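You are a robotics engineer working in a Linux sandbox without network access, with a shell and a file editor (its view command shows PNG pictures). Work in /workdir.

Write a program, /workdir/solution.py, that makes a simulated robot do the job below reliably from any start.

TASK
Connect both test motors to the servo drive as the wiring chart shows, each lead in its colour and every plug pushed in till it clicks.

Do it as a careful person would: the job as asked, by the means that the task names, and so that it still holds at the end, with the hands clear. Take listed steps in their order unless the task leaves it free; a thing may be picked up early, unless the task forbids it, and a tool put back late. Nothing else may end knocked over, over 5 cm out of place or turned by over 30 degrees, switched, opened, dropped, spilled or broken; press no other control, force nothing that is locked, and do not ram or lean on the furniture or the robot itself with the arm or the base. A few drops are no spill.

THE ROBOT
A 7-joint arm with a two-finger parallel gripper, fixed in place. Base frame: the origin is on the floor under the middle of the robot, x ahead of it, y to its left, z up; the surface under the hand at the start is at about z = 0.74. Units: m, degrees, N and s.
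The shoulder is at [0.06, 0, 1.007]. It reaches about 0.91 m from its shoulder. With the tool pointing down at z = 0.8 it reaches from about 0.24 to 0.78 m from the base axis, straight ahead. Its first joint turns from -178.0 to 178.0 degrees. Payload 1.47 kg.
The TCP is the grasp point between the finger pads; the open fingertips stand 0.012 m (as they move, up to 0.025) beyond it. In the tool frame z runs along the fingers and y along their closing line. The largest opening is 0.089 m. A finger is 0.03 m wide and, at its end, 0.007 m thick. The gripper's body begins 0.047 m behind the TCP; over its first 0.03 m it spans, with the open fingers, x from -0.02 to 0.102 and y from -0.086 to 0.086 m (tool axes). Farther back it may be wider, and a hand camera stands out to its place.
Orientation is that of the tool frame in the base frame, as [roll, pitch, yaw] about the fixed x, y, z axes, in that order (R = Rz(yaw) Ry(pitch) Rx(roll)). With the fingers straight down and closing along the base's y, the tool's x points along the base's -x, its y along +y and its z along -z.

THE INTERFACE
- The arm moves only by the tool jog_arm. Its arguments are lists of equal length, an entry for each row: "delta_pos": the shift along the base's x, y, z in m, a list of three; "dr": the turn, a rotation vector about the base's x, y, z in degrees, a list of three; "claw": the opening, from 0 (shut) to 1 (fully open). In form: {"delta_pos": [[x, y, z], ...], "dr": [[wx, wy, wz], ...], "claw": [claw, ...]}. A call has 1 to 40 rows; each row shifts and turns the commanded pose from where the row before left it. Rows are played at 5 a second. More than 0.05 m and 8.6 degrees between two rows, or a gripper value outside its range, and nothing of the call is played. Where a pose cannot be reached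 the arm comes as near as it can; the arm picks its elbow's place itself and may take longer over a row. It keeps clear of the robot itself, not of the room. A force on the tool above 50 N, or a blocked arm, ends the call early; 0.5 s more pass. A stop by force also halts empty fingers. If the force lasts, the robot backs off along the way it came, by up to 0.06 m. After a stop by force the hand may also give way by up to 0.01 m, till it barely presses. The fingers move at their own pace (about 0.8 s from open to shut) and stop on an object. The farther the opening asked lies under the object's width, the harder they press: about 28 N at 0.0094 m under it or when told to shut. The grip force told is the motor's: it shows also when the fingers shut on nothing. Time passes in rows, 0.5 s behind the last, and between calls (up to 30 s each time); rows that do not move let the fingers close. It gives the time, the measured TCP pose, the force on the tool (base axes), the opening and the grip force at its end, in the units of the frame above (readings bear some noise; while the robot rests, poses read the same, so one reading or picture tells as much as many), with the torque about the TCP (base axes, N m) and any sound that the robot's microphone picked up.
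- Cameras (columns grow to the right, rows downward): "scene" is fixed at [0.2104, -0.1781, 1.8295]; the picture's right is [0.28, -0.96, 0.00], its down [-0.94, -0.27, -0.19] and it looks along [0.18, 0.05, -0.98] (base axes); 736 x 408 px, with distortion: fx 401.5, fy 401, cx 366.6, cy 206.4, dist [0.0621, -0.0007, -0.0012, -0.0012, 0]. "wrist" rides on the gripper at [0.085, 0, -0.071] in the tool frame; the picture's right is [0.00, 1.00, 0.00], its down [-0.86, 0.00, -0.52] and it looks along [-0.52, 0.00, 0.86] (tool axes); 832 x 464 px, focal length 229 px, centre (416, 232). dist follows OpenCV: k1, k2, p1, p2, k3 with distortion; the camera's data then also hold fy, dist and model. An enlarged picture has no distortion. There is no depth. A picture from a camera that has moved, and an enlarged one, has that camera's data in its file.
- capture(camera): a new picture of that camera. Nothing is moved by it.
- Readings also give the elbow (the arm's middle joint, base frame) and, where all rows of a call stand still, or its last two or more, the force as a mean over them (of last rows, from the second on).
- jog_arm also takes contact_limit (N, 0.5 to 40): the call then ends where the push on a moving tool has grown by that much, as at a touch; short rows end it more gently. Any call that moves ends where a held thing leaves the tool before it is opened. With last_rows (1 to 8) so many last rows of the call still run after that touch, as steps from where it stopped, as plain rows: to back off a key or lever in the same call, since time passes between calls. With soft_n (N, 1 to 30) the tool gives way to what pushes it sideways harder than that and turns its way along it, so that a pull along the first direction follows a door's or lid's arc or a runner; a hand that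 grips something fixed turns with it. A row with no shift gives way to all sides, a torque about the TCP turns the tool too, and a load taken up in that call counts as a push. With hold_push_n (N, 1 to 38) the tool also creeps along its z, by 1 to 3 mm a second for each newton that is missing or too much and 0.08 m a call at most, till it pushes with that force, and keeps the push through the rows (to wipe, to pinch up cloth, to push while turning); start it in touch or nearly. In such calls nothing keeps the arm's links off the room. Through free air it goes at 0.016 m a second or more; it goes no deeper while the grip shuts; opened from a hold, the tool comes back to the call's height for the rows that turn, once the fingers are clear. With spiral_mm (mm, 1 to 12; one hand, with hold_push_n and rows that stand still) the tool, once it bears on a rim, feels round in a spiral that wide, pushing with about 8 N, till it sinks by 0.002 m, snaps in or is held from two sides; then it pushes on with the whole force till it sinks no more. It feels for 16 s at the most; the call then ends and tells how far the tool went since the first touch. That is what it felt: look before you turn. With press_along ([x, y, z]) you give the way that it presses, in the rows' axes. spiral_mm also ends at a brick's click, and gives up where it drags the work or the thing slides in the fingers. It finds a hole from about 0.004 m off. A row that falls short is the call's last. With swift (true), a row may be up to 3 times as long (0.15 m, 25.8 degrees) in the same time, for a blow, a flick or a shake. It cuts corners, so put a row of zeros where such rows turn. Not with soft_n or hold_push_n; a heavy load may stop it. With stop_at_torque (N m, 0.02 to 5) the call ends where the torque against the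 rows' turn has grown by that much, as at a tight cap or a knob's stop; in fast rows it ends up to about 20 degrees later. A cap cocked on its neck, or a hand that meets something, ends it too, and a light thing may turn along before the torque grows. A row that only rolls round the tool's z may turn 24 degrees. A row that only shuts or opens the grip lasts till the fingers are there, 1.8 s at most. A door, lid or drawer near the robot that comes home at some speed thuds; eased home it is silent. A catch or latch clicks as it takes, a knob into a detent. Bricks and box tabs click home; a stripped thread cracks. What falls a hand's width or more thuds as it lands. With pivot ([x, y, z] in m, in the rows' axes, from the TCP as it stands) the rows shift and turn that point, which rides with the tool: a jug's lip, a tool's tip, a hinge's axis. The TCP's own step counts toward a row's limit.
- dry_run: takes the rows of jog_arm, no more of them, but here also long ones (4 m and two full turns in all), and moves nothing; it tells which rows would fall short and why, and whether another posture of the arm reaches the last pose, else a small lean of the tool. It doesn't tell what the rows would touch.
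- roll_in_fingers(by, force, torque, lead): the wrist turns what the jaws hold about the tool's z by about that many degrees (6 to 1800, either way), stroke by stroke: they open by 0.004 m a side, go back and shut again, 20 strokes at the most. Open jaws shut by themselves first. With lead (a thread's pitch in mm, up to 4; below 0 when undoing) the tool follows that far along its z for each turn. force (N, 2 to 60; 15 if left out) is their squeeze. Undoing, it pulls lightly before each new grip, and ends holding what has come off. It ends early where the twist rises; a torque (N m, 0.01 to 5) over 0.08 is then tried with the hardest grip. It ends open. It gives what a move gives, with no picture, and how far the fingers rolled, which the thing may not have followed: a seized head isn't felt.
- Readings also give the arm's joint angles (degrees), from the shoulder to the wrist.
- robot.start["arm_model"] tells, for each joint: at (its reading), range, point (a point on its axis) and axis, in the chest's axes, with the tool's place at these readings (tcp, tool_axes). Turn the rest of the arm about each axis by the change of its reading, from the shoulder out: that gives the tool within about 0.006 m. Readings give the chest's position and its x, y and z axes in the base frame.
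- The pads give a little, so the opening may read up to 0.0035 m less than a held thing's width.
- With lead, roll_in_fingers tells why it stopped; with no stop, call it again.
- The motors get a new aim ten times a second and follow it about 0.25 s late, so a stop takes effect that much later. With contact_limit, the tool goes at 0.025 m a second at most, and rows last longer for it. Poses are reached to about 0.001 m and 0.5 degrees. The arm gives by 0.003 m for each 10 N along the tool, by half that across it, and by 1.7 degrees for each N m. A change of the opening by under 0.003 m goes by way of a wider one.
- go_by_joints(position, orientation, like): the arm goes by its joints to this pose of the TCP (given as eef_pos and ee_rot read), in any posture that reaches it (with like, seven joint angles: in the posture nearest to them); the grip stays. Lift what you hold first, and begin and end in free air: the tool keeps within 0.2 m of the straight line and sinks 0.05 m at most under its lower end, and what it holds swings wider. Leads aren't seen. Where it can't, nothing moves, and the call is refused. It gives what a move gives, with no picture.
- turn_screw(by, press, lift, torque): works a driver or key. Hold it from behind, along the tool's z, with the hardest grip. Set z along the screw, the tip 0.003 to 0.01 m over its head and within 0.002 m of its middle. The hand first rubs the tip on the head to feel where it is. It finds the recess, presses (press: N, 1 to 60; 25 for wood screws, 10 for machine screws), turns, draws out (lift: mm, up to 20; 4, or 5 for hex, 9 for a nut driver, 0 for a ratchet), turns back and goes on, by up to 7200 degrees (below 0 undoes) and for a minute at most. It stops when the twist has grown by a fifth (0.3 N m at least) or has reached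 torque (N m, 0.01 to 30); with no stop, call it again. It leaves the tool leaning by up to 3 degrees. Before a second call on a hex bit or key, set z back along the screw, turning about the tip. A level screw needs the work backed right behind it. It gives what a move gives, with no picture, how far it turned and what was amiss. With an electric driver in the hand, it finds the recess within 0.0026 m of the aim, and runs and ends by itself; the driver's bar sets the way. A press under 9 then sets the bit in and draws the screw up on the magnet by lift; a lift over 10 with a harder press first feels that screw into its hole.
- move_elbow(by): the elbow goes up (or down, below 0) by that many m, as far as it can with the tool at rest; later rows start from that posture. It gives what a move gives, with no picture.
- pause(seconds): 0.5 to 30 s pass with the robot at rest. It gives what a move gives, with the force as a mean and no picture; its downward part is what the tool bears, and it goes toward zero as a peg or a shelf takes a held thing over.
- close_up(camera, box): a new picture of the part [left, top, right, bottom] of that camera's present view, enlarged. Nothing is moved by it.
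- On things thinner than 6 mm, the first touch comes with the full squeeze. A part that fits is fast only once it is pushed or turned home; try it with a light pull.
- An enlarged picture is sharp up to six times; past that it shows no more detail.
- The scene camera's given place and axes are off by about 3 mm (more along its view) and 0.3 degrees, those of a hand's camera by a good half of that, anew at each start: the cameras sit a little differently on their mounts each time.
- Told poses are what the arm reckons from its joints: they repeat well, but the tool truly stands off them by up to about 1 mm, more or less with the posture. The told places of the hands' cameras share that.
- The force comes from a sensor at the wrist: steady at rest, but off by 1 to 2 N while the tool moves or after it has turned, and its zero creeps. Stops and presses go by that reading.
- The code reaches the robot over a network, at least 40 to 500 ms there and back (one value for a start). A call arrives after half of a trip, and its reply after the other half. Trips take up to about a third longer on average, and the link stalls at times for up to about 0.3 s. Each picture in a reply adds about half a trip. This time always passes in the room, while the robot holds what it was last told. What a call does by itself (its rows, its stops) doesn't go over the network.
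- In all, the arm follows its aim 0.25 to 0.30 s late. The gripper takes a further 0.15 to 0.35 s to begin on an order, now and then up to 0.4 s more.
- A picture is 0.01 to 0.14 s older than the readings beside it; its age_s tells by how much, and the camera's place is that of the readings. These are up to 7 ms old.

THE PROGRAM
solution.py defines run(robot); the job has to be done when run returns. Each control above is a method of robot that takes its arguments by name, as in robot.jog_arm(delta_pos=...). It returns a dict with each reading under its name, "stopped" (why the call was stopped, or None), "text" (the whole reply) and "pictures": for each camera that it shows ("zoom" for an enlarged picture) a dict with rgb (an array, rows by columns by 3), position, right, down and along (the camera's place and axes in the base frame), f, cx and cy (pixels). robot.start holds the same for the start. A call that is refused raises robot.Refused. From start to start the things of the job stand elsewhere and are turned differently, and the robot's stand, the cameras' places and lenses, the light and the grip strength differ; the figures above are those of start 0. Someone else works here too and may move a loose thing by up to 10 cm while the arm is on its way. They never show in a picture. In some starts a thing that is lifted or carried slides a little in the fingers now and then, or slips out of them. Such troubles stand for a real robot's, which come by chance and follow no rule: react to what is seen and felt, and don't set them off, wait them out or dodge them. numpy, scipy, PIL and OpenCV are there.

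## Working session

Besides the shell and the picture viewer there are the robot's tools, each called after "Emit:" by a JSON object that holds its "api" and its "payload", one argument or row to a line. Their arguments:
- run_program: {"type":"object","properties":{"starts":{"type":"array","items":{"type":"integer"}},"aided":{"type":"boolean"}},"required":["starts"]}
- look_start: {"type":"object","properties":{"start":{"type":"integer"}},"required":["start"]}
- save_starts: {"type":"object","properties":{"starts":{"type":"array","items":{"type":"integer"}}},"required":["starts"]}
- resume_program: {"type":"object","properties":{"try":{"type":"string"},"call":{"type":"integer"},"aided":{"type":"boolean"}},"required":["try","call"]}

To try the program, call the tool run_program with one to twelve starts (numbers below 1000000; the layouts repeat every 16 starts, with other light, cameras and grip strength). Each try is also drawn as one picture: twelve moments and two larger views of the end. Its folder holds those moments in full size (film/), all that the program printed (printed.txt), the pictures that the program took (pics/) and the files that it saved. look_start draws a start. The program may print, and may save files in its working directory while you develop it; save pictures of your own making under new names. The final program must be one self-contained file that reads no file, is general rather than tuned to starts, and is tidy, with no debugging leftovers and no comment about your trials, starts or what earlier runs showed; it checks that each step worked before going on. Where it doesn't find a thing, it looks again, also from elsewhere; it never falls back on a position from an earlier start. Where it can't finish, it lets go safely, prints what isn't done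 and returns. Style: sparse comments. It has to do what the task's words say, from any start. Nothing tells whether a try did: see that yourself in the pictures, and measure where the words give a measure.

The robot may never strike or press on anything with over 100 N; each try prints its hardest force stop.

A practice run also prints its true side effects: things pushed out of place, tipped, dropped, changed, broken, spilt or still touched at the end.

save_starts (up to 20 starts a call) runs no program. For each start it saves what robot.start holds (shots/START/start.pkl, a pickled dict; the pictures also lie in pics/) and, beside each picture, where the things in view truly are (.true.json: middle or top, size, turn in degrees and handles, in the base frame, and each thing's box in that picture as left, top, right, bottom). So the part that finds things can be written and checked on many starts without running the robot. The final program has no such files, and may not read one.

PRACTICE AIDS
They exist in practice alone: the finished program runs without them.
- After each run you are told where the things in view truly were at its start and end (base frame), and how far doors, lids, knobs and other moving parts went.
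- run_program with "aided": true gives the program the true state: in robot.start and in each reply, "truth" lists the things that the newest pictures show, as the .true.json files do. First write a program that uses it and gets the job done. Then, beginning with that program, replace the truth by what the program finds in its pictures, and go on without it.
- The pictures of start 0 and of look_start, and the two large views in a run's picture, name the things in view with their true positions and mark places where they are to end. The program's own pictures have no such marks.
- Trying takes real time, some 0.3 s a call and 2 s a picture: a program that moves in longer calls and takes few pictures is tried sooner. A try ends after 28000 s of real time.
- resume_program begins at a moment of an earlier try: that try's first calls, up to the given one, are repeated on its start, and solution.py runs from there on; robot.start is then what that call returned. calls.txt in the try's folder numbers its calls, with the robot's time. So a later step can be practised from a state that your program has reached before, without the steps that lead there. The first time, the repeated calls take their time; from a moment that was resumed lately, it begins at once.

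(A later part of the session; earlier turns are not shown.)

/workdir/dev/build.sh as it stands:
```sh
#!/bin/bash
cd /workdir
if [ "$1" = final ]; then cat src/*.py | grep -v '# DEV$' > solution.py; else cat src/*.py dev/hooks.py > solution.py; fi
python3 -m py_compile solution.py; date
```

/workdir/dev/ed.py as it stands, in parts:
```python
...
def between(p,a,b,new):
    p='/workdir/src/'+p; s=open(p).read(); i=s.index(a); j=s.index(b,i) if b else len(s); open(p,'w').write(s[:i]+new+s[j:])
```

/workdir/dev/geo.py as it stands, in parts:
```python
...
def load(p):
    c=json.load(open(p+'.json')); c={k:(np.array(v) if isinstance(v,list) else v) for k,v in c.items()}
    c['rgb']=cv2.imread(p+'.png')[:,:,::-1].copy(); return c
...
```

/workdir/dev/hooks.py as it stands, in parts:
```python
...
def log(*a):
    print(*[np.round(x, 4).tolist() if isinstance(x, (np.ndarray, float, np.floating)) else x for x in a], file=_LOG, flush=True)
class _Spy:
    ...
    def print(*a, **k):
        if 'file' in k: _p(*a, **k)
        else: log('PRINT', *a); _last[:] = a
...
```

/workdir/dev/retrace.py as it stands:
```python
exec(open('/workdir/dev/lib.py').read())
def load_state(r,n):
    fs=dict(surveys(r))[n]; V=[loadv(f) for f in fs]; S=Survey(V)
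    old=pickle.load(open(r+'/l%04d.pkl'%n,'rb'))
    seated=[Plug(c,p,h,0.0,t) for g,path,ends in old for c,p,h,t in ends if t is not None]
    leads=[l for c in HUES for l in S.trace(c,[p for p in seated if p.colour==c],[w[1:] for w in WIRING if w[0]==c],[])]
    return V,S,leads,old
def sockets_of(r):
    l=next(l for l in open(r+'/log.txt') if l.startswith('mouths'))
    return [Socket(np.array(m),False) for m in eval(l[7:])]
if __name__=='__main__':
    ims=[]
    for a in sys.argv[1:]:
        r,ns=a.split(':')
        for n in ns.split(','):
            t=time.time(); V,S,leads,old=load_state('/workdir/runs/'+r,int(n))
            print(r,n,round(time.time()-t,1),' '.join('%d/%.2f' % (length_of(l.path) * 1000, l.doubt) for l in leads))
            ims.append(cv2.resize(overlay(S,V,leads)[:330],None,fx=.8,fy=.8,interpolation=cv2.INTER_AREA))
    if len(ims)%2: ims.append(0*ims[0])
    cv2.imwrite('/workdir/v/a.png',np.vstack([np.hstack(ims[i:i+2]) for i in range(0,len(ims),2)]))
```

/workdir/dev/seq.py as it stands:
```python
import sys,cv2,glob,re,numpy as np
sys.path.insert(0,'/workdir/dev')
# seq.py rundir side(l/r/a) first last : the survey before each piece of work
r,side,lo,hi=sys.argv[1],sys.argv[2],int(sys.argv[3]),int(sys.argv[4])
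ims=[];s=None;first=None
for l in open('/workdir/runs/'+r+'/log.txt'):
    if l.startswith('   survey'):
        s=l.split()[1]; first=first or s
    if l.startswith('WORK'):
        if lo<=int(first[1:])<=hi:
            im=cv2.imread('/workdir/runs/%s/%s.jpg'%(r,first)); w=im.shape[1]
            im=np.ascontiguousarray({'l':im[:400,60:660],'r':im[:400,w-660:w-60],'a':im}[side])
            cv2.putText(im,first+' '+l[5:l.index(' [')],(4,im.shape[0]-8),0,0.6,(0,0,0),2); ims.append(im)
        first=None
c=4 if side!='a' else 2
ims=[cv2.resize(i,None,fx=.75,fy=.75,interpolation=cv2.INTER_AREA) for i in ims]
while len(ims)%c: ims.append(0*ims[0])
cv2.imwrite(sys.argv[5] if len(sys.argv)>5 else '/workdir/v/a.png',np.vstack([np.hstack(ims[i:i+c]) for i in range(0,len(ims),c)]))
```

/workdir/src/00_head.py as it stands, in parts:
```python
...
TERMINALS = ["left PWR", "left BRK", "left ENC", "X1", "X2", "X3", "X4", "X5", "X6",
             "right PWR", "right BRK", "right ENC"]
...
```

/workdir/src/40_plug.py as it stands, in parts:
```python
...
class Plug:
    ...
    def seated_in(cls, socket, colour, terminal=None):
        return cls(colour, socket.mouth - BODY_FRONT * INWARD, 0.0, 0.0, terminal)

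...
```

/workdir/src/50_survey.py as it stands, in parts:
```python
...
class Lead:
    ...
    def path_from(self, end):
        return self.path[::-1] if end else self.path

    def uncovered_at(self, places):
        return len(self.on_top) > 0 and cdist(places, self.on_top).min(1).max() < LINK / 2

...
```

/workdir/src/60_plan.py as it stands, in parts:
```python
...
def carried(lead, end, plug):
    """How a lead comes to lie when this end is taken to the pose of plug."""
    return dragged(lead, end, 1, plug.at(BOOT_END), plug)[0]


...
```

Emit:
{"api": "run_program", "payload": {
  "starts": [148,117,161,162,164,167,168,169,170,171,175,180]
}}

```text
start 148: the program ran to its end; ended at 685 s after 382 calls; force stops 0; side effects: none; picture: runs/027_start148/film.png
truly, at the start (base frame, m): purple brake lead middle [0.125, 0.609, 0.749]; purple plug middle [0.232, 0.668, 0.746], turned -81.0 degrees; purple plug middle [0.245, 0.589, 0.746], turned -81.0 degrees; orange power lead middle [0.113, 0.429, 0.744]; orange plug middle [0.115, 0.552, 0.748], turned -20.0 degrees; orange plug middle [0.19, 0.525, 0.748], turned -20.0 degrees; green encoder lead middle [0.238, 0.47, 0.743]; green plug middle [0.333, 0.558, 0.746], turned -74.0 degrees; green plug middle [0.354, 0.481, 0.746], turned -74.0 degrees; orange power lead middle [0.376, 0.334, 0.744]; orange plug middle [0.421, 0.449, 0.748], turned -40.0 degrees; orange plug middle [0.482, 0.397, 0.748], turned -40.0 degrees; green encoder lead middle [0.487, 0.169, 0.745]; green plug middle [0.597, 0.227, 0.746], turned -80.0 degrees; green plug middle [0.609, 0.148, 0.746], turned -80.0 degrees; purple brake lead middle [0.444, 0.198, 0.744]
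truly, at the end (base frame, m): purple brake lead middle [0.226, 0.569, 0.764]; purple plug middle [0.248, 0.704, 0.782], turned -45.0 degrees; purple plug middle [0.361, 0.591, 0.782], turned -45.0 degrees; orange power lead middle [0.235, 0.578, 0.773]; orange plug middle [0.213, 0.739, 0.782], turned -43.0 degrees; orange plug middle [0.396, 0.556, 0.782], turned -47.0 degrees; green encoder lead middle [0.289, 0.515, 0.762]; green plug middle [0.283, 0.669, 0.782], turned -45.0 degrees; green plug middle [0.431, 0.52, 0.782], turned -45.0 degrees; orange power lead middle [0.462, 0.341, 0.765]; orange plug middle [0.467, 0.485, 0.782], turned -44.0 degrees; orange plug middle [0.615, 0.336, 0.782], turned -46.0 degrees; green encoder lead middle [0.529, 0.289, 0.772]; green plug middle [0.503, 0.449, 0.782], turned -43.0 degrees; green plug middle [0.686, 0.266, 0.782], turned -46.0 degrees; purple brake lead middle [0.518, 0.318, 0.771]
All twelve plugs have clicked in as the chart shows.

start 117: the program ran to its end; ended at 550 s after 299 calls; force stops 0; side effects: none; picture: runs/027_start117/film.png
truly, at the start (base frame, m): purple brake lead middle [0.203, 0.445, 0.743]; purple plug middle [0.275, 0.548, 0.746], turned -53.0 degrees; purple plug middle [0.321, 0.483, 0.746], turned -56.0 degrees; orange power lead middle [0.13, 0.504, 0.746]; orange plug middle [0.165, 0.623, 0.748], turned -34.0 degrees; orange plug middle [0.23, 0.575, 0.748], turned -37.0 degrees; green encoder lead middle [0.336, 0.319, 0.743]; green plug middle [0.347, 0.442, 0.746], turned -24.0 degrees; green plug middle [0.42, 0.41, 0.746], turned -24.0 degrees; orange power lead middle [0.384, 0.174, 0.744]; orange plug middle [0.402, 0.296, 0.748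], turned -28.0 degrees; orange plug middle [0.473, 0.259, 0.748], turned -27.0 degrees; green encoder lead middle [0.505, 0.058, 0.745]; green plug middle [0.549, 0.173, 0.746], turned -40.0 degrees; green plug middle [0.612, 0.123, 0.746], turned -40.0 degrees; purple brake lead middle [0.48, 0.108, 0.743]
truly, at the end (base frame, m): purple brake lead middle [0.26, 0.463, 0.763]; purple plug middle [0.283, 0.598, 0.782], turned -45.0 degrees; purple plug middle [0.396, 0.485, 0.782], turned -45.0 degrees; orange power lead middle [0.271, 0.471, 0.771]; orange plug middle [0.248, 0.632, 0.782], turned -43.0 degrees; orange plug middle [0.431, 0.45, 0.782], turned -46.0 degrees; green encoder lead middle [0.32, 0.412, 0.764]; green plug middle [0.318, 0.562, 0.781], turned -45.0 degrees; green plug middle [0.467, 0.414, 0.782], turned -45.0 degrees; orange power lead middle [0.501, 0.229, 0.769]; orange plug middle [0.503, 0.378, 0.782], turned -44.0 degrees; orange plug middle [0.651, 0.23, 0.782], turned -45.0 degrees; green encoder lead middle [0.561, 0.182, 0.769]; green plug middle [0.538, 0.343, 0.782], turned -44.0 degrees; green plug middle [0.721, 0.16, 0.782], turned -46.0 degrees; purple brake lead middle [0.552, 0.172, 0.762]
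All twelve plugs have clicked in as the chart shows.

start 161: the program ran to its end; ended at 717 s after 344 calls; force stops 0; side effects: none; picture: runs/027_start161/film.png
truly, at the start (base frame, m): purple brake lead middle [0.093, 0.535, 0.743]; purple plug middle [0.193, 0.609, 0.746], turned -73.0 degrees; purple plug middle [0.217, 0.532, 0.746], turned -73.0 degrees; orange power lead middle [0.005, 0.651, 0.744]; orange plug middle [0.108, 0.719, 0.748], turned -76.0 degrees; orange plug middle [0.128, 0.641, 0.748], turned -76.0 degrees; green encoder lead middle [0.239, 0.356, 0.744]; green plug middle [0.3, 0.467, 0.746], turned -48.0 degrees; green plug middle [0.354, 0.4, 0.747], turned -49.0 degrees; orange power lead middle [0.296, 0.321, 0.745]; orange plug middle [0.402, 0.387, 0.748], turned -77.0 degrees; orange plug middle [0.418, 0.309, 0.748], turned -77.0 degrees; green encoder lead middle [0.445, 0.076, 0.743]; green plug middle [0.521, 0.175, 0.746], turned -55.0 degrees; green plug middle [0.565, 0.108, 0.746], turned -57.0 degrees; purple brake lead middle [0.484, 0.176, 0.744]
truly, at the end (base frame, m): purple brake lead middle [0.186, 0.538, 0.763]; purple plug middle [0.213, 0.668, 0.782], turned -45.0 degrees; purple plug middle [0.326, 0.556, 0.782], turned -45.0 degrees; orange power lead middle [0.205, 0.541, 0.764]; orange plug middle [0.177, 0.704, 0.782], turned -44.0 degrees; orange plug middle [0.361, 0.52, 0.782], turned -46.0 degrees; green encoder lead middle [0.241, 0.503, 0.768]; green plug middle [0.248, 0.633, 0.782], turned -45.0 degrees; green plug middle [0.396, 0.485, 0.782], turned -45.0 degrees; orange power lead middle [0.431, 0.301, 0.765]; orange plug middle [0.432, 0.449, 0.782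], turned -44.0 degrees; orange plug middle [0.58, 0.301, 0.782], turned -46.0 degrees; green encoder lead middle [0.49, 0.253, 0.769]; green plug middle [0.467, 0.414, 0.782], turned -45.0 degrees; green plug middle [0.651, 0.23, 0.782], turned -45.0 degrees; purple brake lead middle [0.48, 0.244, 0.763]
All twelve plugs have clicked in as the chart shows.

start 162: the program ran to its end; ended at 1459 s after 871 calls; force stops 0; side effects: none; picture: runs/027_start162/film.png
truly, at the start (base frame, m): purple brake lead middle [0.306, -0.044, 0.743]; purple plug middle [0.405, 0.031, 0.746], turned -72.0 degrees; purple plug middle [0.431, -0.045, 0.746], turned -72.0 degrees; orange power lead middle [0.284, 0.186, 0.744]; orange plug middle [0.399, 0.231, 0.748], turned -88.0 degrees; orange plug middle [0.402, 0.151, 0.748], turned -88.0 degrees; green encoder lead middle [0.409, -0.002, 0.747]; green plug middle [0.529, -0.007, 0.746], turned -109.0 degrees; green plug middle [0.503, -0.083, 0.746], turned -109.0 degrees; orange power lead middle [0.364, -0.235, 0.744]; orange plug middle [0.459, -0.156, 0.748], turned -69.0 degrees; orange plug middle [0.488, -0.231, 0.748], turned -69.0 degrees; green encoder lead middle [0.416, -0.413, 0.744]; green plug middle [0.54, -0.423, 0.746], turned -113.0 degrees; green plug middle [0.508, -0.497, 0.746], turned -115.0 degrees; purple brake lead middle [0.327, -0.364, 0.743]
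truly, at the end (base frame, m): purple brake lead middle [0.462, 0.092, 0.762]; purple plug middle [0.573, 0.172, 0.782], turned -90.0 degrees; purple plug middle [0.573, 0.012, 0.782], turned -90.0 degrees; orange power lead middle [0.475, 0.094, 0.769]; orange plug middle [0.573, 0.222, 0.782], turned -89.0 degrees; orange plug middle [0.573, -0.037, 0.782], turned -92.0 degrees; green encoder lead middle [0.468, 0.02, 0.763]; green plug middle [0.573, 0.122, 0.782], turned -90.0 degrees; green plug middle [0.573, -0.088, 0.782], turned -90.0 degrees; orange power lead middle [0.467, -0.239, 0.762]; orange plug middle [0.573, -0.138, 0.782], turned -89.0 degrees; orange plug middle [0.572, -0.347, 0.781], turned -93.0 degrees; green encoder lead middle [0.476, -0.321, 0.768]; green plug middle [0.571, -0.189, 0.782], turned -87.0 degrees; green plug middle [0.572, -0.447, 0.782], turned -93.0 degrees; purple brake lead middle [0.464, -0.311, 0.759]
All twelve plugs have clicked in as the chart shows.

start 164: the program ran to its end; ended at 766 s after 368 calls; force stops 0; side effects: none; picture: runs/027_start164/film.png
truly, at the start (base frame, m): purple brake lead middle [0.125, 0.609, 0.749]; purple plug middle [0.232, 0.668, 0.746], turned -81.0 degrees; purple plug middle [0.245, 0.589, 0.746], turned -81.0 degrees; orange power lead middle [0.113, 0.429, 0.744]; orange plug middle [0.115, 0.552, 0.748], turned -20.0 degrees; orange plug middle [0.19, 0.525, 0.748], turned -20.0 degrees; green encoder lead middle [0.238, 0.47, 0.743]; green plug middle [0.333, 0.558, 0.746], turned -74.0 degrees; green plug middle [0.354, 0.481, 0.746], turned -74.0 degrees; orange power lead middle [0.376, 0.334, 0.744]; orange plug middle [0.421,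 0.449, 0.748], turned -40.0 degrees; orange plug middle [0.482, 0.397, 0.748], turned -40.0 degrees; green encoder lead middle [0.487, 0.169, 0.745]; green plug middle [0.597, 0.227, 0.746], turned -80.0 degrees; green plug middle [0.609, 0.148, 0.746], turned -80.0 degrees; purple brake lead middle [0.444, 0.198, 0.744]
truly, at the end (base frame, m): purple brake lead middle [0.225, 0.57, 0.764]; purple plug middle [0.248, 0.704, 0.782], turned -45.0 degrees; purple plug middle [0.361, 0.591, 0.782], turned -45.0 degrees; orange power lead middle [0.235, 0.579, 0.773]; orange plug middle [0.212, 0.739, 0.782], turned -45.0 degrees; orange plug middle [0.396, 0.556, 0.782], turned -46.0 degrees; green encoder lead middle [0.289, 0.515, 0.762]; green plug middle [0.283, 0.669, 0.782], turned -45.0 degrees; green plug middle [0.432, 0.52, 0.782], turned -45.0 degrees; orange power lead middle [0.462, 0.34, 0.765]; orange plug middle [0.467, 0.485, 0.782], turned -45.0 degrees; orange plug middle [0.615, 0.336, 0.782], turned -46.0 degrees; green encoder lead middle [0.53, 0.287, 0.771]; green plug middle [0.503, 0.449, 0.782], turned -42.0 degrees; green plug middle [0.686, 0.266, 0.782], turned -46.0 degrees; purple brake lead middle [0.518, 0.317, 0.771]
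All twelve plugs have clicked in as the chart shows.

start 167: the program ran to its end; ended at 674 s after 327 calls; force stops 0; side effects: none; picture: runs/027_start167/film.png
truly, at the start (base frame, m): purple brake lead middle [0.411, -0.003, 0.744]; purple plug middle [0.52, 0.043, 0.746], turned -88.0 degrees; purple plug middle [0.537, -0.031, 0.746], turned -88.0 degrees; orange power lead middle [0.397, 0.215, 0.744]; orange plug middle [0.516, 0.245, 0.748], turned -95.0 degrees; orange plug middle [0.51, 0.166, 0.748], turned -95.0 degrees; green encoder lead middle [0.42, -0.024, 0.743]; green plug middle [0.544, -0.001, 0.746], turned -99.0 degrees; green plug middle [0.528, -0.079, 0.746], turned -96.0 degrees; orange power lead middle [0.407, -0.124, 0.744]; orange plug middle [0.53, -0.132, 0.748], turned -113.0 degrees; orange plug middle [0.499, -0.206, 0.748], turned -113.0 degrees; green encoder lead middle [0.424, -0.534, 0.743]; green plug middle [0.516, -0.45, 0.746], turned -66.0 degrees; green plug middle [0.548, -0.523, 0.746], turned -66.0 degrees; purple brake lead middle [0.309, -0.239, 0.743]
truly, at the end (base frame, m): purple brake lead middle [0.466, 0.072, 0.764]; purple plug middle [0.573, 0.172, 0.782], turned -90.0 degrees; purple plug middle [0.573, 0.012, 0.782], turned -90.0 degrees; orange power lead middle [0.475, 0.093, 0.773]; orange plug middle [0.573, 0.222, 0.782], turned -89.0 degrees; orange plug middle [0.573, -0.037, 0.782], turned -91.0 degrees; green encoder lead middle [0.47, 0.033, 0.764]; green plug middle [0.573, 0.122, 0.782], turned -90.0 degrees; green plug middle [0.573, -0.088, 0.782], turned -90.0 degrees; orange power lead middle [0.467, -0.242, 0.766]; orange plug middle [0.573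, -0.138, 0.782], turned -90.0 degrees; orange plug middle [0.573, -0.348, 0.782], turned -90.0 degrees; green encoder lead middle [0.475, -0.318, 0.771]; green plug middle [0.573, -0.188, 0.782], turned -90.0 degrees; green plug middle [0.572, -0.447, 0.782], turned -91.0 degrees; purple brake lead middle [0.462, -0.321, 0.762]
All twelve plugs have clicked in as the chart shows.

start 168: the program ran to its end; ended at 500 s after 303 calls; force stops 0; side effects: none; picture: runs/027_start168/film.png
truly, at the start (base frame, m): purple brake lead middle [0.359, 0.194, 0.745]; purple plug middle [0.481, 0.171, 0.746], turned -119.0 degrees; purple plug middle [0.442, 0.101, 0.747], turned -121.0 degrees; orange power lead middle [0.394, 0.33, 0.744]; orange plug middle [0.514, 0.303, 0.748], turned -122.0 degrees; orange plug middle [0.472, 0.234, 0.748], turned -122.0 degrees; green encoder lead middle [0.419, 0.116, 0.743]; green plug middle [0.543, 0.113, 0.746], turned -110.0 degrees; green plug middle [0.515, 0.038, 0.746], turned -110.0 degrees; orange power lead middle [0.401, -0.076, 0.744]; orange plug middle [0.525, -0.074, 0.748], turned -108.0 degrees; orange plug middle [0.5, -0.15, 0.748], turned -108.0 degrees; green encoder lead middle [0.369, -0.463, 0.743]; green plug middle [0.469, -0.391, 0.746], turned -73.0 degrees; green plug middle [0.493, -0.467, 0.746], turned -73.0 degrees; purple brake lead middle [0.361, -0.241, 0.743]
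truly, at the end (base frame, m): purple brake lead middle [0.461, 0.144, 0.766]; purple plug middle [0.573, 0.222, 0.782], turned -90.0 degrees; purple plug middle [0.573, 0.063, 0.782], turned -91.0 degrees; orange power lead middle [0.476, 0.143, 0.767]; orange plug middle [0.573, 0.272, 0.782], turned -90.0 degrees; orange plug middle [0.573, 0.013, 0.782], turned -91.0 degrees; green encoder lead middle [0.468, 0.068, 0.762]; green plug middle [0.573, 0.172, 0.782], turned -90.0 degrees; green plug middle [0.573, -0.037, 0.782], turned -90.0 degrees; orange power lead middle [0.467, -0.194, 0.766]; orange plug middle [0.573, -0.088, 0.782], turned -88.0 degrees; orange plug middle [0.573, -0.297, 0.782], turned -90.0 degrees; green encoder lead middle [0.475, -0.268, 0.771]; green plug middle [0.573, -0.138, 0.782], turned -90.0 degrees; green plug middle [0.573, -0.397, 0.782], turned -90.0 degrees; purple brake lead middle [0.462, -0.266, 0.762]
All twelve plugs have clicked in as the chart shows.

start 169: the program ran to its end; ended at 660 s after 339 calls; force stops 0; side effects: none; picture: runs/027_start169/film.png
truly, at the start (base frame, m): purple brake lead middle [0.14, 0.37, 0.743]; purple plug middle [0.186, 0.485, 0.746], turned -41.0 degrees; purple plug middle [0.247, 0.433, 0.746], turned -41.0 degrees; orange power lead middle [0.023, 0.548, 0.744]; orange plug middle [0.11, 0.636, 0.748], turned -64.0 degrees; orange plug middle [0.146, 0.564, 0.748], turned -64.0 degrees; green encoder lead middle [0.319, 0.336, 0.743]; green plug middle [0.334, 0.459, 0.746], turned -26.0 degrees; green plug middle [0.406, 0.424, 0.746], turned -26.0 degrees; orange power lead middle [0.37, 0.241, 0.744]; orange plug middle [0.415, 0.358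, 0.748], turned -36.0 degrees; orange plug middle [0.472, 0.307, 0.748], turned -41.0 degrees; green encoder lead middle [0.604, 0.042, 0.745]; green plug middle [0.628, 0.158, 0.747], turned -33.0 degrees; green plug middle [0.7, 0.127, 0.746], turned -30.0 degrees; purple brake lead middle [0.531, 0.099, 0.745]
truly, at the end (base frame, m): purple brake lead middle [0.214, 0.515, 0.771]; purple plug middle [0.248, 0.633, 0.782], turned -45.0 degrees; purple plug middle [0.361, 0.52, 0.782], turned -45.0 degrees; orange power lead middle [0.236, 0.507, 0.768]; orange plug middle [0.213, 0.668, 0.782], turned -43.0 degrees; orange plug middle [0.396, 0.485, 0.782], turned -47.0 degrees; green encoder lead middle [0.282, 0.449, 0.764]; green plug middle [0.284, 0.597, 0.782], turned -43.0 degrees; green plug middle [0.431, 0.45, 0.782], turned -45.0 degrees; orange power lead middle [0.466, 0.265, 0.765]; orange plug middle [0.467, 0.414, 0.782], turned -44.0 degrees; orange plug middle [0.615, 0.266, 0.782], turned -46.0 degrees; green encoder lead middle [0.526, 0.218, 0.769]; green plug middle [0.502, 0.379, 0.782], turned -45.0 degrees; green plug middle [0.686, 0.195, 0.782], turned -45.0 degrees; purple brake lead middle [0.516, 0.208, 0.762]
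All twelve plugs have clicked in as the chart shows.

start 170: the program ran to its end; ended at 514 s after 311 calls; force stops 0; side effects: none; picture: runs/027_start170/film.png
truly, at the start (base frame, m): purple brake lead middle [0.293, 0.158, 0.743]; purple plug middle [0.411, 0.199, 0.746], turned -90.0 degrees; purple plug middle [0.411, 0.119, 0.746], turned -90.0 degrees; orange power lead middle [0.35, 0.374, 0.744]; orange plug middle [0.463, 0.423, 0.748], turned -85.0 degrees; orange plug middle [0.469, 0.344, 0.748], turned -85.0 degrees; green encoder lead middle [0.39, 0.164, 0.746]; green plug middle [0.511, 0.174, 0.746], turned -104.0 degrees; green plug middle [0.491, 0.096, 0.746], turned -104.0 degrees; orange power lead middle [0.411, -0.046, 0.745]; orange plug middle [0.524, 0.005, 0.748], turned -85.0 degrees; orange plug middle [0.531, -0.075, 0.748], turned -85.0 degrees; green encoder lead middle [0.367, -0.389, 0.743]; green plug middle [0.445, -0.292, 0.746], turned -57.0 degrees; green plug middle [0.488, -0.36, 0.746], turned -57.0 degrees; purple brake lead middle [0.317, -0.118, 0.743]
truly, at the end (base frame, m): purple brake lead middle [0.462, 0.243, 0.762]; purple plug middle [0.573, 0.322, 0.782], turned -90.0 degrees; purple plug middle [0.573, 0.162, 0.782], turned -90.0 degrees; orange power lead middle [0.476, 0.243, 0.77]; orange plug middle [0.573, 0.372, 0.782], turned -89.0 degrees; orange plug middle [0.573, 0.113, 0.782], turned -91.0 degrees; green encoder lead middle [0.468, 0.169, 0.763]; green plug middle [0.573, 0.272, 0.782], turned -90.0 degrees; green plug middle [0.573, 0.063, 0.782], turned -91.0 degrees; orange power lead middle [0.469, -0.103, 0.765]; orange plug middle [0.573, 0.011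, 0.782], turned -88.0 degrees; orange plug middle [0.573, -0.198, 0.782], turned -89.0 degrees; green encoder lead middle [0.475, -0.167, 0.772]; green plug middle [0.573, -0.038, 0.782], turned -90.0 degrees; green plug middle [0.573, -0.297, 0.782], turned -91.0 degrees; purple brake lead middle [0.466, -0.15, 0.766]
All twelve plugs have clicked in as the chart shows.

start 171: the program ran to its end; ended at 560 s after 309 calls; force stops 0; side effects: none; picture: runs/027_start171/film.png
truly, at the start (base frame, m): purple brake lead middle [0.393, 0.158, 0.743]; purple plug middle [0.504, 0.215, 0.746], turned -82.0 degrees; purple plug middle [0.516, 0.135, 0.746], turned -82.0 degrees; orange power lead middle [0.326, 0.375, 0.744]; orange plug middle [0.448, 0.355, 0.748], turned -118.0 degrees; orange plug middle [0.41, 0.284, 0.748], turned -118.0 degrees; green encoder lead middle [0.396, 0.038, 0.743]; green plug middle [0.513, 0.078, 0.746], turned -90.0 degrees; green plug middle [0.513, -0.002, 0.746], turned -90.0 degrees; orange power lead middle [0.415, -0.055, 0.75]; orange plug middle [0.538, -0.053, 0.748], turned -108.0 degrees; orange plug middle [0.513, -0.129, 0.748], turned -108.0 degrees; green encoder lead middle [0.414, -0.41, 0.743]; green plug middle [0.53, -0.365, 0.746], turned -88.0 degrees; green plug middle [0.533, -0.445, 0.746], turned -88.0 degrees; purple brake lead middle [0.292, -0.174, 0.743]
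truly, at the end (base frame, m): purple brake lead middle [0.462, 0.192, 0.762]; purple plug middle [0.573, 0.272, 0.782], turned -90.0 degrees; purple plug middle [0.573, 0.113, 0.782], turned -90.0 degrees; orange power lead middle [0.475, 0.193, 0.77]; orange plug middle [0.573, 0.322, 0.782], turned -89.0 degrees; orange plug middle [0.573, 0.063, 0.782], turned -91.0 degrees; green encoder lead middle [0.467, 0.118, 0.765]; green plug middle [0.573, 0.222, 0.782], turned -90.0 degrees; green plug middle [0.573, 0.013, 0.782], turned -90.0 degrees; orange power lead middle [0.467, -0.14, 0.764]; orange plug middle [0.573, -0.038, 0.782], turned -89.0 degrees; orange plug middle [0.572, -0.246, 0.781], turned -94.0 degrees; green encoder lead middle [0.476, -0.217, 0.769]; green plug middle [0.573, -0.088, 0.782], turned -90.0 degrees; green plug middle [0.573, -0.347, 0.782], turned -90.0 degrees; purple brake lead middle [0.46, -0.219, 0.768]
All twelve plugs have clicked in as the chart shows.

start 175: the program ran to its end; ended at 652 s after 336 calls; force stops 0; side effects: none; picture: runs/027_start175/film.png
truly, at the start (base frame, m): purple brake lead middle [0.346, 0.193, 0.744]; purple plug middle [0.471, 0.2, 0.747], turned -106.0 degrees; purple plug middle [0.447, 0.12, 0.746], turned -108.0 degrees; orange power lead middle [0.398, 0.247, 0.746]; orange plug middle [0.493, 0.325, 0.748], turned -69.0 degrees; orange plug middle [0.522, 0.25, 0.748], turned -69.0 degrees; green encoder lead middle [0.409, -0.02, 0.743]; green plug middle [0.512, 0.048, 0.746], turned -75.0 degrees; green plug middle [0.533, -0.029, 0.746], turned -75.0 degrees; orange power lead middle [0.342, -0.105, 0.746]; orange plug middle [0.461, -0.07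, 0.749], turned -92.0 degrees; orange plug middle [0.456, -0.151, 0.748], turned -93.0 degrees; green encoder lead middle [0.391, -0.431, 0.743]; green plug middle [0.504, -0.381, 0.746], turned -85.0 degrees; green plug middle [0.512, -0.46, 0.746], turned -85.0 degrees; purple brake lead middle [0.362, -0.28, 0.743]
truly, at the end (base frame, m): purple brake lead middle [0.462, 0.142, 0.762]; purple plug middle [0.573, 0.222, 0.782], turned -90.0 degrees; purple plug middle [0.573, 0.062, 0.782], turned -90.0 degrees; orange power lead middle [0.475, 0.144, 0.77]; orange plug middle [0.573, 0.272, 0.782], turned -89.0 degrees; orange plug middle [0.573, 0.013, 0.782], turned -91.0 degrees; green encoder lead middle [0.467, 0.067, 0.765]; green plug middle [0.573, 0.172, 0.782], turned -90.0 degrees; green plug middle [0.573, -0.038, 0.782], turned -90.0 degrees; orange power lead middle [0.467, -0.192, 0.766]; orange plug middle [0.573, -0.088, 0.782], turned -90.0 degrees; orange plug middle [0.573, -0.298, 0.782], turned -90.0 degrees; green encoder lead middle [0.475, -0.268, 0.771]; green plug middle [0.573, -0.138, 0.782], turned -90.0 degrees; green plug middle [0.573, -0.398, 0.782], turned -90.0 degrees; purple brake lead middle [0.462, -0.266, 0.762]
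All twelve plugs have clicked in as the chart shows.

start 180: the program ran to its end; ended at 669 s after 365 calls; force stops 0; side effects: none; picture: runs/027_start180/film.png
truly, at the start (base frame, m): purple brake lead middle [0.125, 0.609, 0.749]; purple plug middle [0.232, 0.668, 0.746], turned -81.0 degrees; purple plug middle [0.245, 0.589, 0.746], turned -81.0 degrees; orange power lead middle [0.113, 0.429, 0.744]; orange plug middle [0.115, 0.552, 0.748], turned -20.0 degrees; orange plug middle [0.19, 0.525, 0.748], turned -20.0 degrees; green encoder lead middle [0.238, 0.47, 0.743]; green plug middle [0.333, 0.558, 0.746], turned -74.0 degrees; green plug middle [0.354, 0.481, 0.746], turned -74.0 degrees; orange power lead middle [0.376, 0.334, 0.744]; orange plug middle [0.421, 0.449, 0.748], turned -40.0 degrees; orange plug middle [0.482, 0.397, 0.748], turned -40.0 degrees; green encoder lead middle [0.487, 0.169, 0.745]; green plug middle [0.597, 0.227, 0.746], turned -80.0 degrees; green plug middle [0.609, 0.148, 0.746], turned -80.0 degrees; purple brake lead middle [0.444, 0.198, 0.744]
truly, at the end (base frame, m): purple brake lead middle [0.225, 0.569, 0.764]; purple plug middle [0.248, 0.704, 0.782], turned -45.0 degrees; purple plug middle [0.361, 0.591, 0.782], turned -45.0 degrees; orange power lead middle [0.235, 0.578, 0.773]; orange plug middle [0.212, 0.739, 0.782], turned -44.0 degrees; orange plug middle [0.396, 0.556, 0.782], turned -46.0 degrees; green encoder lead middle [0.289, 0.515, 0.761]; green plug middle [0.283, 0.669, 0.782], turned -45.0 degrees; green plug middle [0.431, 0.52, 0.782], turned -45.0 degrees; orange power lead middle [0.462, 0.34, 0.765]; orange plug middle [0.467, 0.485, 0.782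], turned -45.0 degrees; orange plug middle [0.615, 0.336, 0.782], turned -45.0 degrees; green encoder lead middle [0.53, 0.287, 0.771]; green plug middle [0.503, 0.449, 0.782], turned -43.0 degrees; green plug middle [0.686, 0.266, 0.782], turned -46.0 degrees; purple brake lead middle [0.518, 0.317, 0.771]
All twelve plugs have clicked in as the chart shows.
```

```bash
cd /workdir && python3 dev/sum.py 27 | cut -c1-1200
```

```text
start117 OK #299 surveys 13  G:rENC G:X5 P:rBRK P:X6 O:rPWR O:X4 G:X3 G:lENC O:X2 O:lPWR(skew #227) P:lBRK P:X1
start148 OK #382 surveys 17  P:X6 P:rBRK(slide #60) O:rPWR O:X4 G:X5 G:X3 G:lENC O:X2 G:rENC(skew #215) P:lBRK P:X1(pull s0264) P:X1(back #299) O:lPWR(slide #324)(rest #335) <<s0314 #344 the wrist cannot turn it to the socket in one go.>> O:lPWR
start161 OK #344 surveys 14  P:X6 P:rBRK O:rPWR P:lBRK P:X1 G:lENC G:X3(pull s0163) O:X4 G:rENC G:X5(back #249) G:X3(slide #273)(back #278) O:X2 O:lPWR(skew #314)
start162 OK #871 surveys 38  G:lENC G:X3 P:X1(slide #81)(back #86) P:lBRK O:X4 O:rPWR P:X6(slide #174)(back #179) G:X5 G:rENC(skew #215) O:X2 O:lPWR P:rBRK(pull s0285) P:rBRK(pull s0312) P:rBRK(slide #349) <<s0340 #361 the fingers could not get alongside it.>> P:rBRK(pull s0370) P:rBRK(pull s0407) P:rBRK(pull s0435) P:rBRK(pull s0472) P:rBRK(pull s0500) P:rBRK(pull s0532) P:rBRK(pull s0564) P:rBRK(pull s0600) P:rBRK(pull s0637) P:rBRK(pull s0674) P:rBRK(pull s0711) P:rBRK(pull s0741) P:rBRK(pull s0772) P:rBRK(pull s0804) P:rBRK
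start164 OK #368 surveys 15  P:rBRK O:X4 O:rPWR P:X6 G:X5(slide #123) G:rENC(skew #144) G:X3 G:lENC O:X2 P:lBRK P:X1(pull s0251) P:X1(back #286) O:lPWR(pull s0301) O:lPWR(skew #338)
start167 OK #327 surveys 14  P:rBRK P:X6(slide #65)(back #77) O:rPWR O:X4 G:rENC G:X5(slide #162)(miss#177) G:X3 G:lENC O:lPWR P:X1 O:X2 P:lBRK
start168 OK #303 surveys 13  P:X6 P:rBRK O:rPWR O:X4 G:X5 G:rENC P:lBRK P:X1 G:X3 G:lENC O:X2(back #258) O:lPWR
start169 OK #339 surveys 14  P:X6 O:rPWR O:X4 P:rBRK(slide #102) G:rENC G:X3 G:lENC P:X1(slide #192) P:lBRK O:X2 O:lPWR(skew #252) G:X5(pull s0278) G:X5(back #315)
start170 OK #311 surveys 12  G:lENC G:X3 P:X1(back #82) P:lBRK(slide #105) O:X2 O:lPWR O:X4 O:rPWR P:rBRK(slide #219) P:X6 G:rENC G:X5(back #287)
start171 OK #309 surveys 13  O:rPWR O:X4 P:X6 P:rBRK(slide #103) G:X5 G:rENC P:X1 P:lBRK G:lENC G:X3 O:X2 O:lPWR
start175 OK #336 surveys 14  P:lBRK(slide #39) P:X1 P:X6 P:rBRK O:rPWR O:X4 G:X5 G:rENC(skew #189) G:lENC G:X3 O:X2(pull s0254) O:lPWR O:X2(slide #309)
start180 OK #365 surveys 15  P:rBRK P:X6 O:rPWR O:X4 G:X5(slide #123) G:rENC(skew #141) G:X3 G:lENC O:X2 P:lBRK P:X1(pull s0248) P:X1(back #283) O:lPWR(pull s0298) O:lPWR(skew #335)
```

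```bash
cd /workdir && python3 dev/seq.py 027_start162 r 100 480 v/c.png; grep "plan {\|^WORK" runs/027_start162/log.txt | sed -n 9,20p | cut -c1-260; grep "inspect" runs/027_start162/log.txt | tail -6; cat dev/diffplan.py dev/states.py
```

```text
   plan {'X2': (0.15, 2.45), 'left PWR': (0.0, 2.79), 'X4': (0.0, 2.33), 'right PWR': (0.0, 2.76), 'right BRK': (0.41, 3.82), 'X6': (0.77, 4.17), 'right ENC': (0.14, 3.08), 'X5': (0.69, 2.99)}
WORK orange X4 [-0.129, -0.0435, 0.7485] 18.0
   plan {'X2': (0.13, 2.29), 'left PWR': (0.05, 2.84), 'right PWR': (0.0, 2.08), 'right BRK': (0.52, 3.6), 'X6': (0.32, 3.37), 'X5': (0.74, 2.89), 'right ENC': (0.19, 2.87)}
WORK orange right PWR [-0.0795, -0.1335, 0.7485] -24.0
   plan {'X2': (0.08, 2.08), 'left PWR': (0.0, 2.63), 'right BRK': (0.41, 3.41), 'X6': (0.52, 2.02), 'X5': (0.69, 2.32), 'right ENC': (0.14, 2.64)}
WORK purple X6 [-0.1755, -0.1635, 0.7465] 24.0
   plan {'X2': (0.12, 2.12), 'left PWR': (0.05, 2.53), 'right BRK': (1.1, 3.24), 'right ENC': (0.06, 2.54), 'X5': (0.59, 1.97)}
WORK green X5 [-0.048, -0.312, 0.7465] -24.0
   plan {'X2': (0.18, 3.2), 'left PWR': (0.1, 3.58), 'right BRK': (2.96, 3.62), 'right ENC': (0.12, 2.9)}
WORK green right ENC [-0.0795, -0.384, 0.7465] -60.0
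   plan {'X2': (0.13, 3.16), 'left PWR': (0.05, 3.68), 'right BRK': (2.72, 3.21)}
   plan {'X2': (0.12, 2.78), 'left PWR': (0.05, 3.16), 'right BRK': (2.47, 3.01)}
   inspect X1 -0.0008 0.8229 True
   inspect X2 -0.0008 0.8207 True
   inspect X3 -0.0012 0.8692 True
   inspect left PWR 0.0004 0.7964 True
   inspect left BRK 0.0003 0.844 True
   inspect left ENC 0.0002 0.8619 True
exec(open('/workdir/dev/retrace.py').read().replace("__name__=='__main__'","0"))
from multiprocessing import Pool
G=dict(globals()); exec(open(sys.argv[1]+'/60_plan.py').read(),G)
def one(f):
    L,sh,name,r,n=pickle.load(open(f,'rb'))
    leads=[Lead([Plug(*p) for p in e],*rest) for e,*rest in L]
    if all(len(l.seated)==2 for l in leads): return
    side=1 if TERMINALS.index(name)<6 else -1; out=[]
    for cp in (G['choose_plug'],choose_plug):
        l,e=cp(leads,sockets_of(r),sh,side,defaultdict(list)); out.append(TERMINALS[l.goals[e]])
    if out[0]!=out[1]: return f[8:-4],name,*out
with Pool(2) as P:
    R=P.map(one,sorted(glob.glob('/tmp/st/*')))
print(len(R)); [print(x) for x in R if x]
# caches the traced leads before each piece of work
exec(open('/workdir/dev/retrace.py').read().replace("__name__=='__main__'","0"))
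from multiprocessing import Pool
def works(r):
    s=None
    for l in open(r+'/log.txt'):
        if l.startswith('   survey'): s=int(l.split()[1][1:])
        if l.startswith('WORK') and 'end end' not in l: yield r,s,l[l.index(' ',5)+1:l.index(' [')]
def one(a):
    r,n,name=a; f='/tmp/st/%s_%04d.pkl'%(r.split('/')[-1],n)
    if os.path.exists(f): return
    V,S,leads,old=load_state(r,n)
    pickle.dump(([([(p.colour,p.centre,p.heading,p.rise,p.terminal) for p in l.ends],l.path,l.goals,l.doubt,l.on_top) for l in leads],V[0].turn.T@(SHOULDER-V[0].origin),name,r,n),open(f,'wb'))
os.makedirs('/tmp/st',exist_ok=True)
jobs=[w for k in sys.argv[1:] for r in runs(int(k)) for w in list(works(r))[:16]]
with Pool(2) as P: P.map(one,jobs)
```

View /workdir/v/c.png

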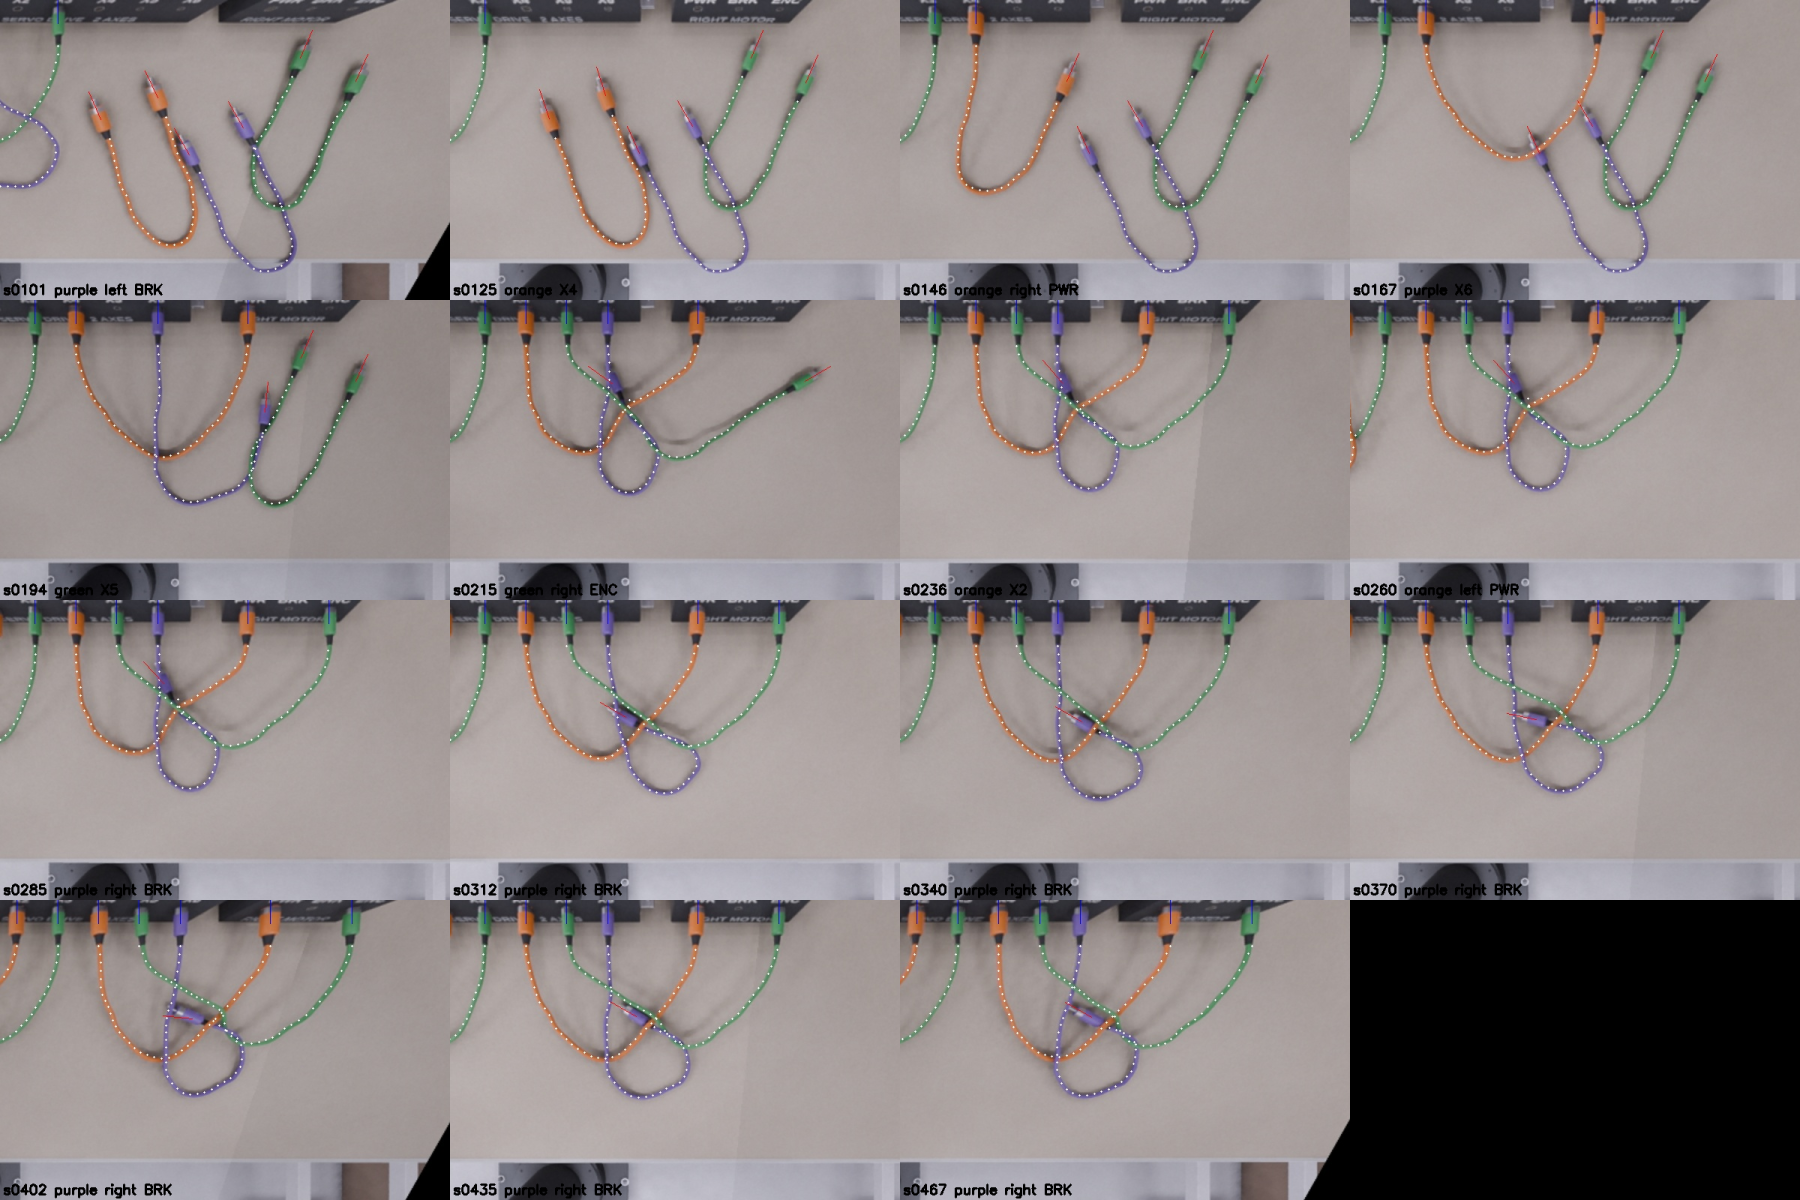

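```bash
cd /workdir && time python3 dev/states.py 24 25 27 && ls /tmp/st | cut -c1-3 | uniq -c && cat > /tmp/m.py <<'E'
exec(open('/workdir/dev/retrace.py').read().replace("__name__=='__main__'","0"))
F=sorted(glob.glob('/tmp/st/*'))
def ld(f):
    L,sh,name,r,n=pickle.load(open(f,'rb'))
    return [Lead([Plug(*p) for p in e],*rest) for e,*rest in L],name,r,n
for f,g in zip(F,F[1:]):
    leads,name,r,n=ld(f); nxt,_,r2,_=ld(g)
    if r!=r2: continue
    k=TERMINALS.index(name)
    lead=next((l for l in leads if k in l.goals),None)
    if lead is None or not any(p.terminal==k for l in nxt for p in l.ends): continue
    end=lead.goals.index(k)
    if lead.ends[end].terminal is not None: continue
    moved=carried(lead,end,Plug.seated_in(sockets_of(r)[k],lead.ends[end].colour,k))
    path,after=lead.path_from(end),moved.path_from(end)
    for o in leads:
        if o is lead: continue
        for e in (0,1):
            if o.ends[e].terminal is not None: continue
            D=cdist(o.path_from(e)[:16,:2],path[:,:2])
            hit=np.flatnonzero(D.min(1)<0.006)
            if not len(hit): continue
            a=D[hit[0]].argmin(); d=np.linalg.norm(path[a,:2]-after[a*len(after)//len(path),:2])
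            if d<0.03: continue
            o2=next((l for l in nxt if o.goals[e] in l.goals),None)
            if o2 is None: continue
            mv=np.linalg.norm(o2.ends[o2.goals.index(o.goals[e])].centre-o.ends[e].centre)
            w=None;pulls=0
            for l in open(r+'/log.txt'):
                if l.startswith('WORK'): w=l[l.index(' ',5)+1:l.index(' [')]
                if l.startswith('   pull') and w==TERMINALS[o.goals[e]]: pulls+=1
            top=lead.uncovered_at(path[np.flatnonzero(D.min(0)<0.006)])
            if not top or pulls>1: print(f[8:-4].ljust(18),int(r.split('start')[1])%16,name,'|',TERMINALS[o.goals[e]],'at',hit[0],'seated',len(o.seated),'movertop',int(top),'d %.2f mv %.2f'%(d,mv),'pulls',pulls)
E
python3 /tmp/m.py | sort -k2,2n
```

```text
    143 017
    118 019
    109 022
    103 024
    132 025
    157 027
019_start49_0074   1 right PWR | X3 at 3 seated 0 movertop 0 d 0.10 mv 0.04 pulls 1
019_start49_0139   1 left ENC | X4 at 8 seated 1 movertop 0 d 0.05 mv 0.04 pulls 8
019_start49_0191   1 X3 | X4 at 5 seated 1 movertop 0 d 0.12 mv 0.12 pulls 8
022_start65_0083   1 right PWR | X3 at 2 seated 0 movertop 0 d 0.10 mv 0.04 pulls 0
022_start65_0107   1 X4 | X3 at 0 seated 0 movertop 0 d 0.06 mv 0.07 pulls 0
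025_start129_0083  1 right PWR | X3 at 1 seated 0 movertop 0 d 0.09 mv 0.04 pulls 1
027_start161_0074  1 right PWR | X3 at 2 seated 0 movertop 0 d 0.10 mv 0.04 pulls 1
019_start50_0188   2 X5 | right BRK at 0 seated 1 movertop 0 d 0.15 mv 0.15 pulls 4
022_start66_0074   2 X5 | right BRK at 1 seated 0 movertop 0 d 0.13 mv 0.08 pulls 0
024_start114_0251  2 X5 | right BRK at 0 seated 1 movertop 0 d 0.15 mv 0.15 pulls 13
024_start130_0241  2 X5 | right BRK at 0 seated 1 movertop 0 d 0.15 mv 0.15 pulls 4
025_start114_0226  2 X5 | right BRK at 1 seated 0 movertop 0 d 0.13 mv 0.08 pulls 0
027_start162_0194  2 X5 | right BRK at 0 seated 1 movertop 0 d 0.16 mv 0.14 pulls 16
017_start52_0032   4 right BRK | X5 at 13 seated 0 movertop 1 d 0.11 mv 0.00 pulls 2
022_start84_0074   4 right ENC | right BRK at 8 seated 0 movertop 0 d 0.03 mv 0.00 pulls 1
022_start84_0095   4 X5 | right BRK at 2 seated 0 movertop 0 d 0.18 mv 0.14 pulls 1
027_start148_0149  4 X3 | X2 at 4 seated 0 movertop 0 d 0.09 mv 0.00 pulls 0
019_start57_0348   9 right BRK | X5 at 0 seated 1 movertop 0 d 0.05 mv 0.06 pulls 4
027_start169_0095  9 right BRK | X5 at 0 seated 0 movertop 0 d 0.04 mv 0.05 pulls 1
027_start170_0032  10 left ENC | X1 at 0 seated 0 movertop 0 d 0.05 mv 0.00 pulls 0
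017_start44_0184   12 X3 | left BRK at 6 seated 0 movertop 0 d 0.09 mv 0.03 pulls 1
025_start156_0186  12 X3 | left BRK at 6 seated 0 movertop 0 d 0.09 mv 0.03 pulls 1
017_start47_0254   15 left PWR | left BRK at 0 seated 1 movertop 0 d 0.06 mv 0.08 pulls 4
019_start63_0032   15 X1 | X2 at 14 seated 0 movertop 1 d 0.03 mv 0.00 pulls 2
019_start63_0237   15 left PWR | left BRK at 0 seated 1 movertop 0 d 0.07 mv 0.10 pulls 23
024_start143_0032  15 left BRK | X2 at 14 seated 0 movertop 1 d 0.10 mv 0.00 pulls 2
real	4m11.260s
user	8m7.089s
sys	0m8.729s
```

```bash
cd /workdir && cp -r src /tmp/src_027 && cat > /tmp/e.py <<'E'
exec(open('/workdir/dev/ed.py').read())
between('60_plan.py','    total = 0.0\n    for label','def choose_plug','''    # A plug that is swept along while its other end is fixed gets wound in among the cables.
    necks = [other.path_from(k)[:9, :2] for k in (0, 1) if other.seated == [other.ends[1 - k]]]
    total = 0.0
    for label in range(1, count + 1):
        at = np.flatnonzero(crossings == label)
        if len(other.on_top) and lead.uncovered_at(path[at]):
            continue
        sweeps = any(cdist(path[at, :2], neck).min() < 0.006 for neck in necks)
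        weight = 0.7 if len(other.seated) == 2 else 2.5 + sweeps * (20 if len(other.on_top) else 5)
        total += weight * np.linalg.norm(path[at[0], :2] - after[at[0] * len(after) // len(path), :2])
    return total


''')
E
python3 /tmp/e.py; sed -i 's/return f\[8:-4\],name/return int(r.split("start")[1])%16,f[8:-4],name/; s/for x in R if x\]/for x in sorted(filter(None,R))]/' dev/diffplan.py; time python3 dev/diffplan.py /tmp/src_027
```

```text
762
(1, '019_start49_0160', 'X3', 'X3', 'X2')
(1, '022_start65_0107', 'X4', 'left BRK', 'X4')
(2, '019_start50_0188', 'X5', 'X5', 'right BRK')
(2, '024_start114_0251', 'X5', 'X5', 'right BRK')
(2, '024_start130_0214', 'X6', 'X6', 'X5')
(2, '024_start130_0241', 'X5', 'X5', 'right BRK')
(2, '027_start162_0194', 'X5', 'X5', 'right BRK')
(9, '017_start41_0053', 'right PWR', 'right PWR', 'right BRK')
(9, '017_start41_0095', 'right ENC', 'right ENC', 'right BRK')
(9, '017_start41_0116', 'X5', 'X5', 'right BRK')
(9, '017_start41_0141', 'X5', 'X5', 'right BRK')
(9, '017_start41_0166', 'X5', 'X5', 'right BRK')
(9, '017_start41_0353', 'X5', 'X5', 'right BRK')
(9, '017_start41_0378', 'right BRK', 'X5', 'right BRK')
(9, '019_start57_0348', 'right BRK', 'X5', 'right BRK')
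(9, '022_start73_0053', 'right PWR', 'right PWR', 'right BRK')
(9, '022_start73_0143', 'X5', 'X5', 'right BRK')
(9, '024_start137_0220', 'X5', 'X5', 'right BRK')
(9, '027_start169_0053', 'right PWR', 'right PWR', 'right BRK')
(15, '017_start47_0254', 'left PWR', 'left PWR', 'left BRK')
(15, '017_start47_0275', 'X3', 'X3', 'left BRK')
(15, '017_start47_0296', 'left ENC', 'left ENC', 'left BRK')
(15, '017_start47_0324', 'left ENC', 'left ENC', 'left BRK')
(15, '019_start63_0258', 'X3', 'X3', 'left BRK')
(15, '019_start63_0333', 'left BRK', 'X2', 'left BRK')
real	2m55.751s
user	5m38.993s
sys	0m0.323s
```

```bash
cd /workdir && bash dev/build.sh
```

```text
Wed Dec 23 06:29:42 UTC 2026
```

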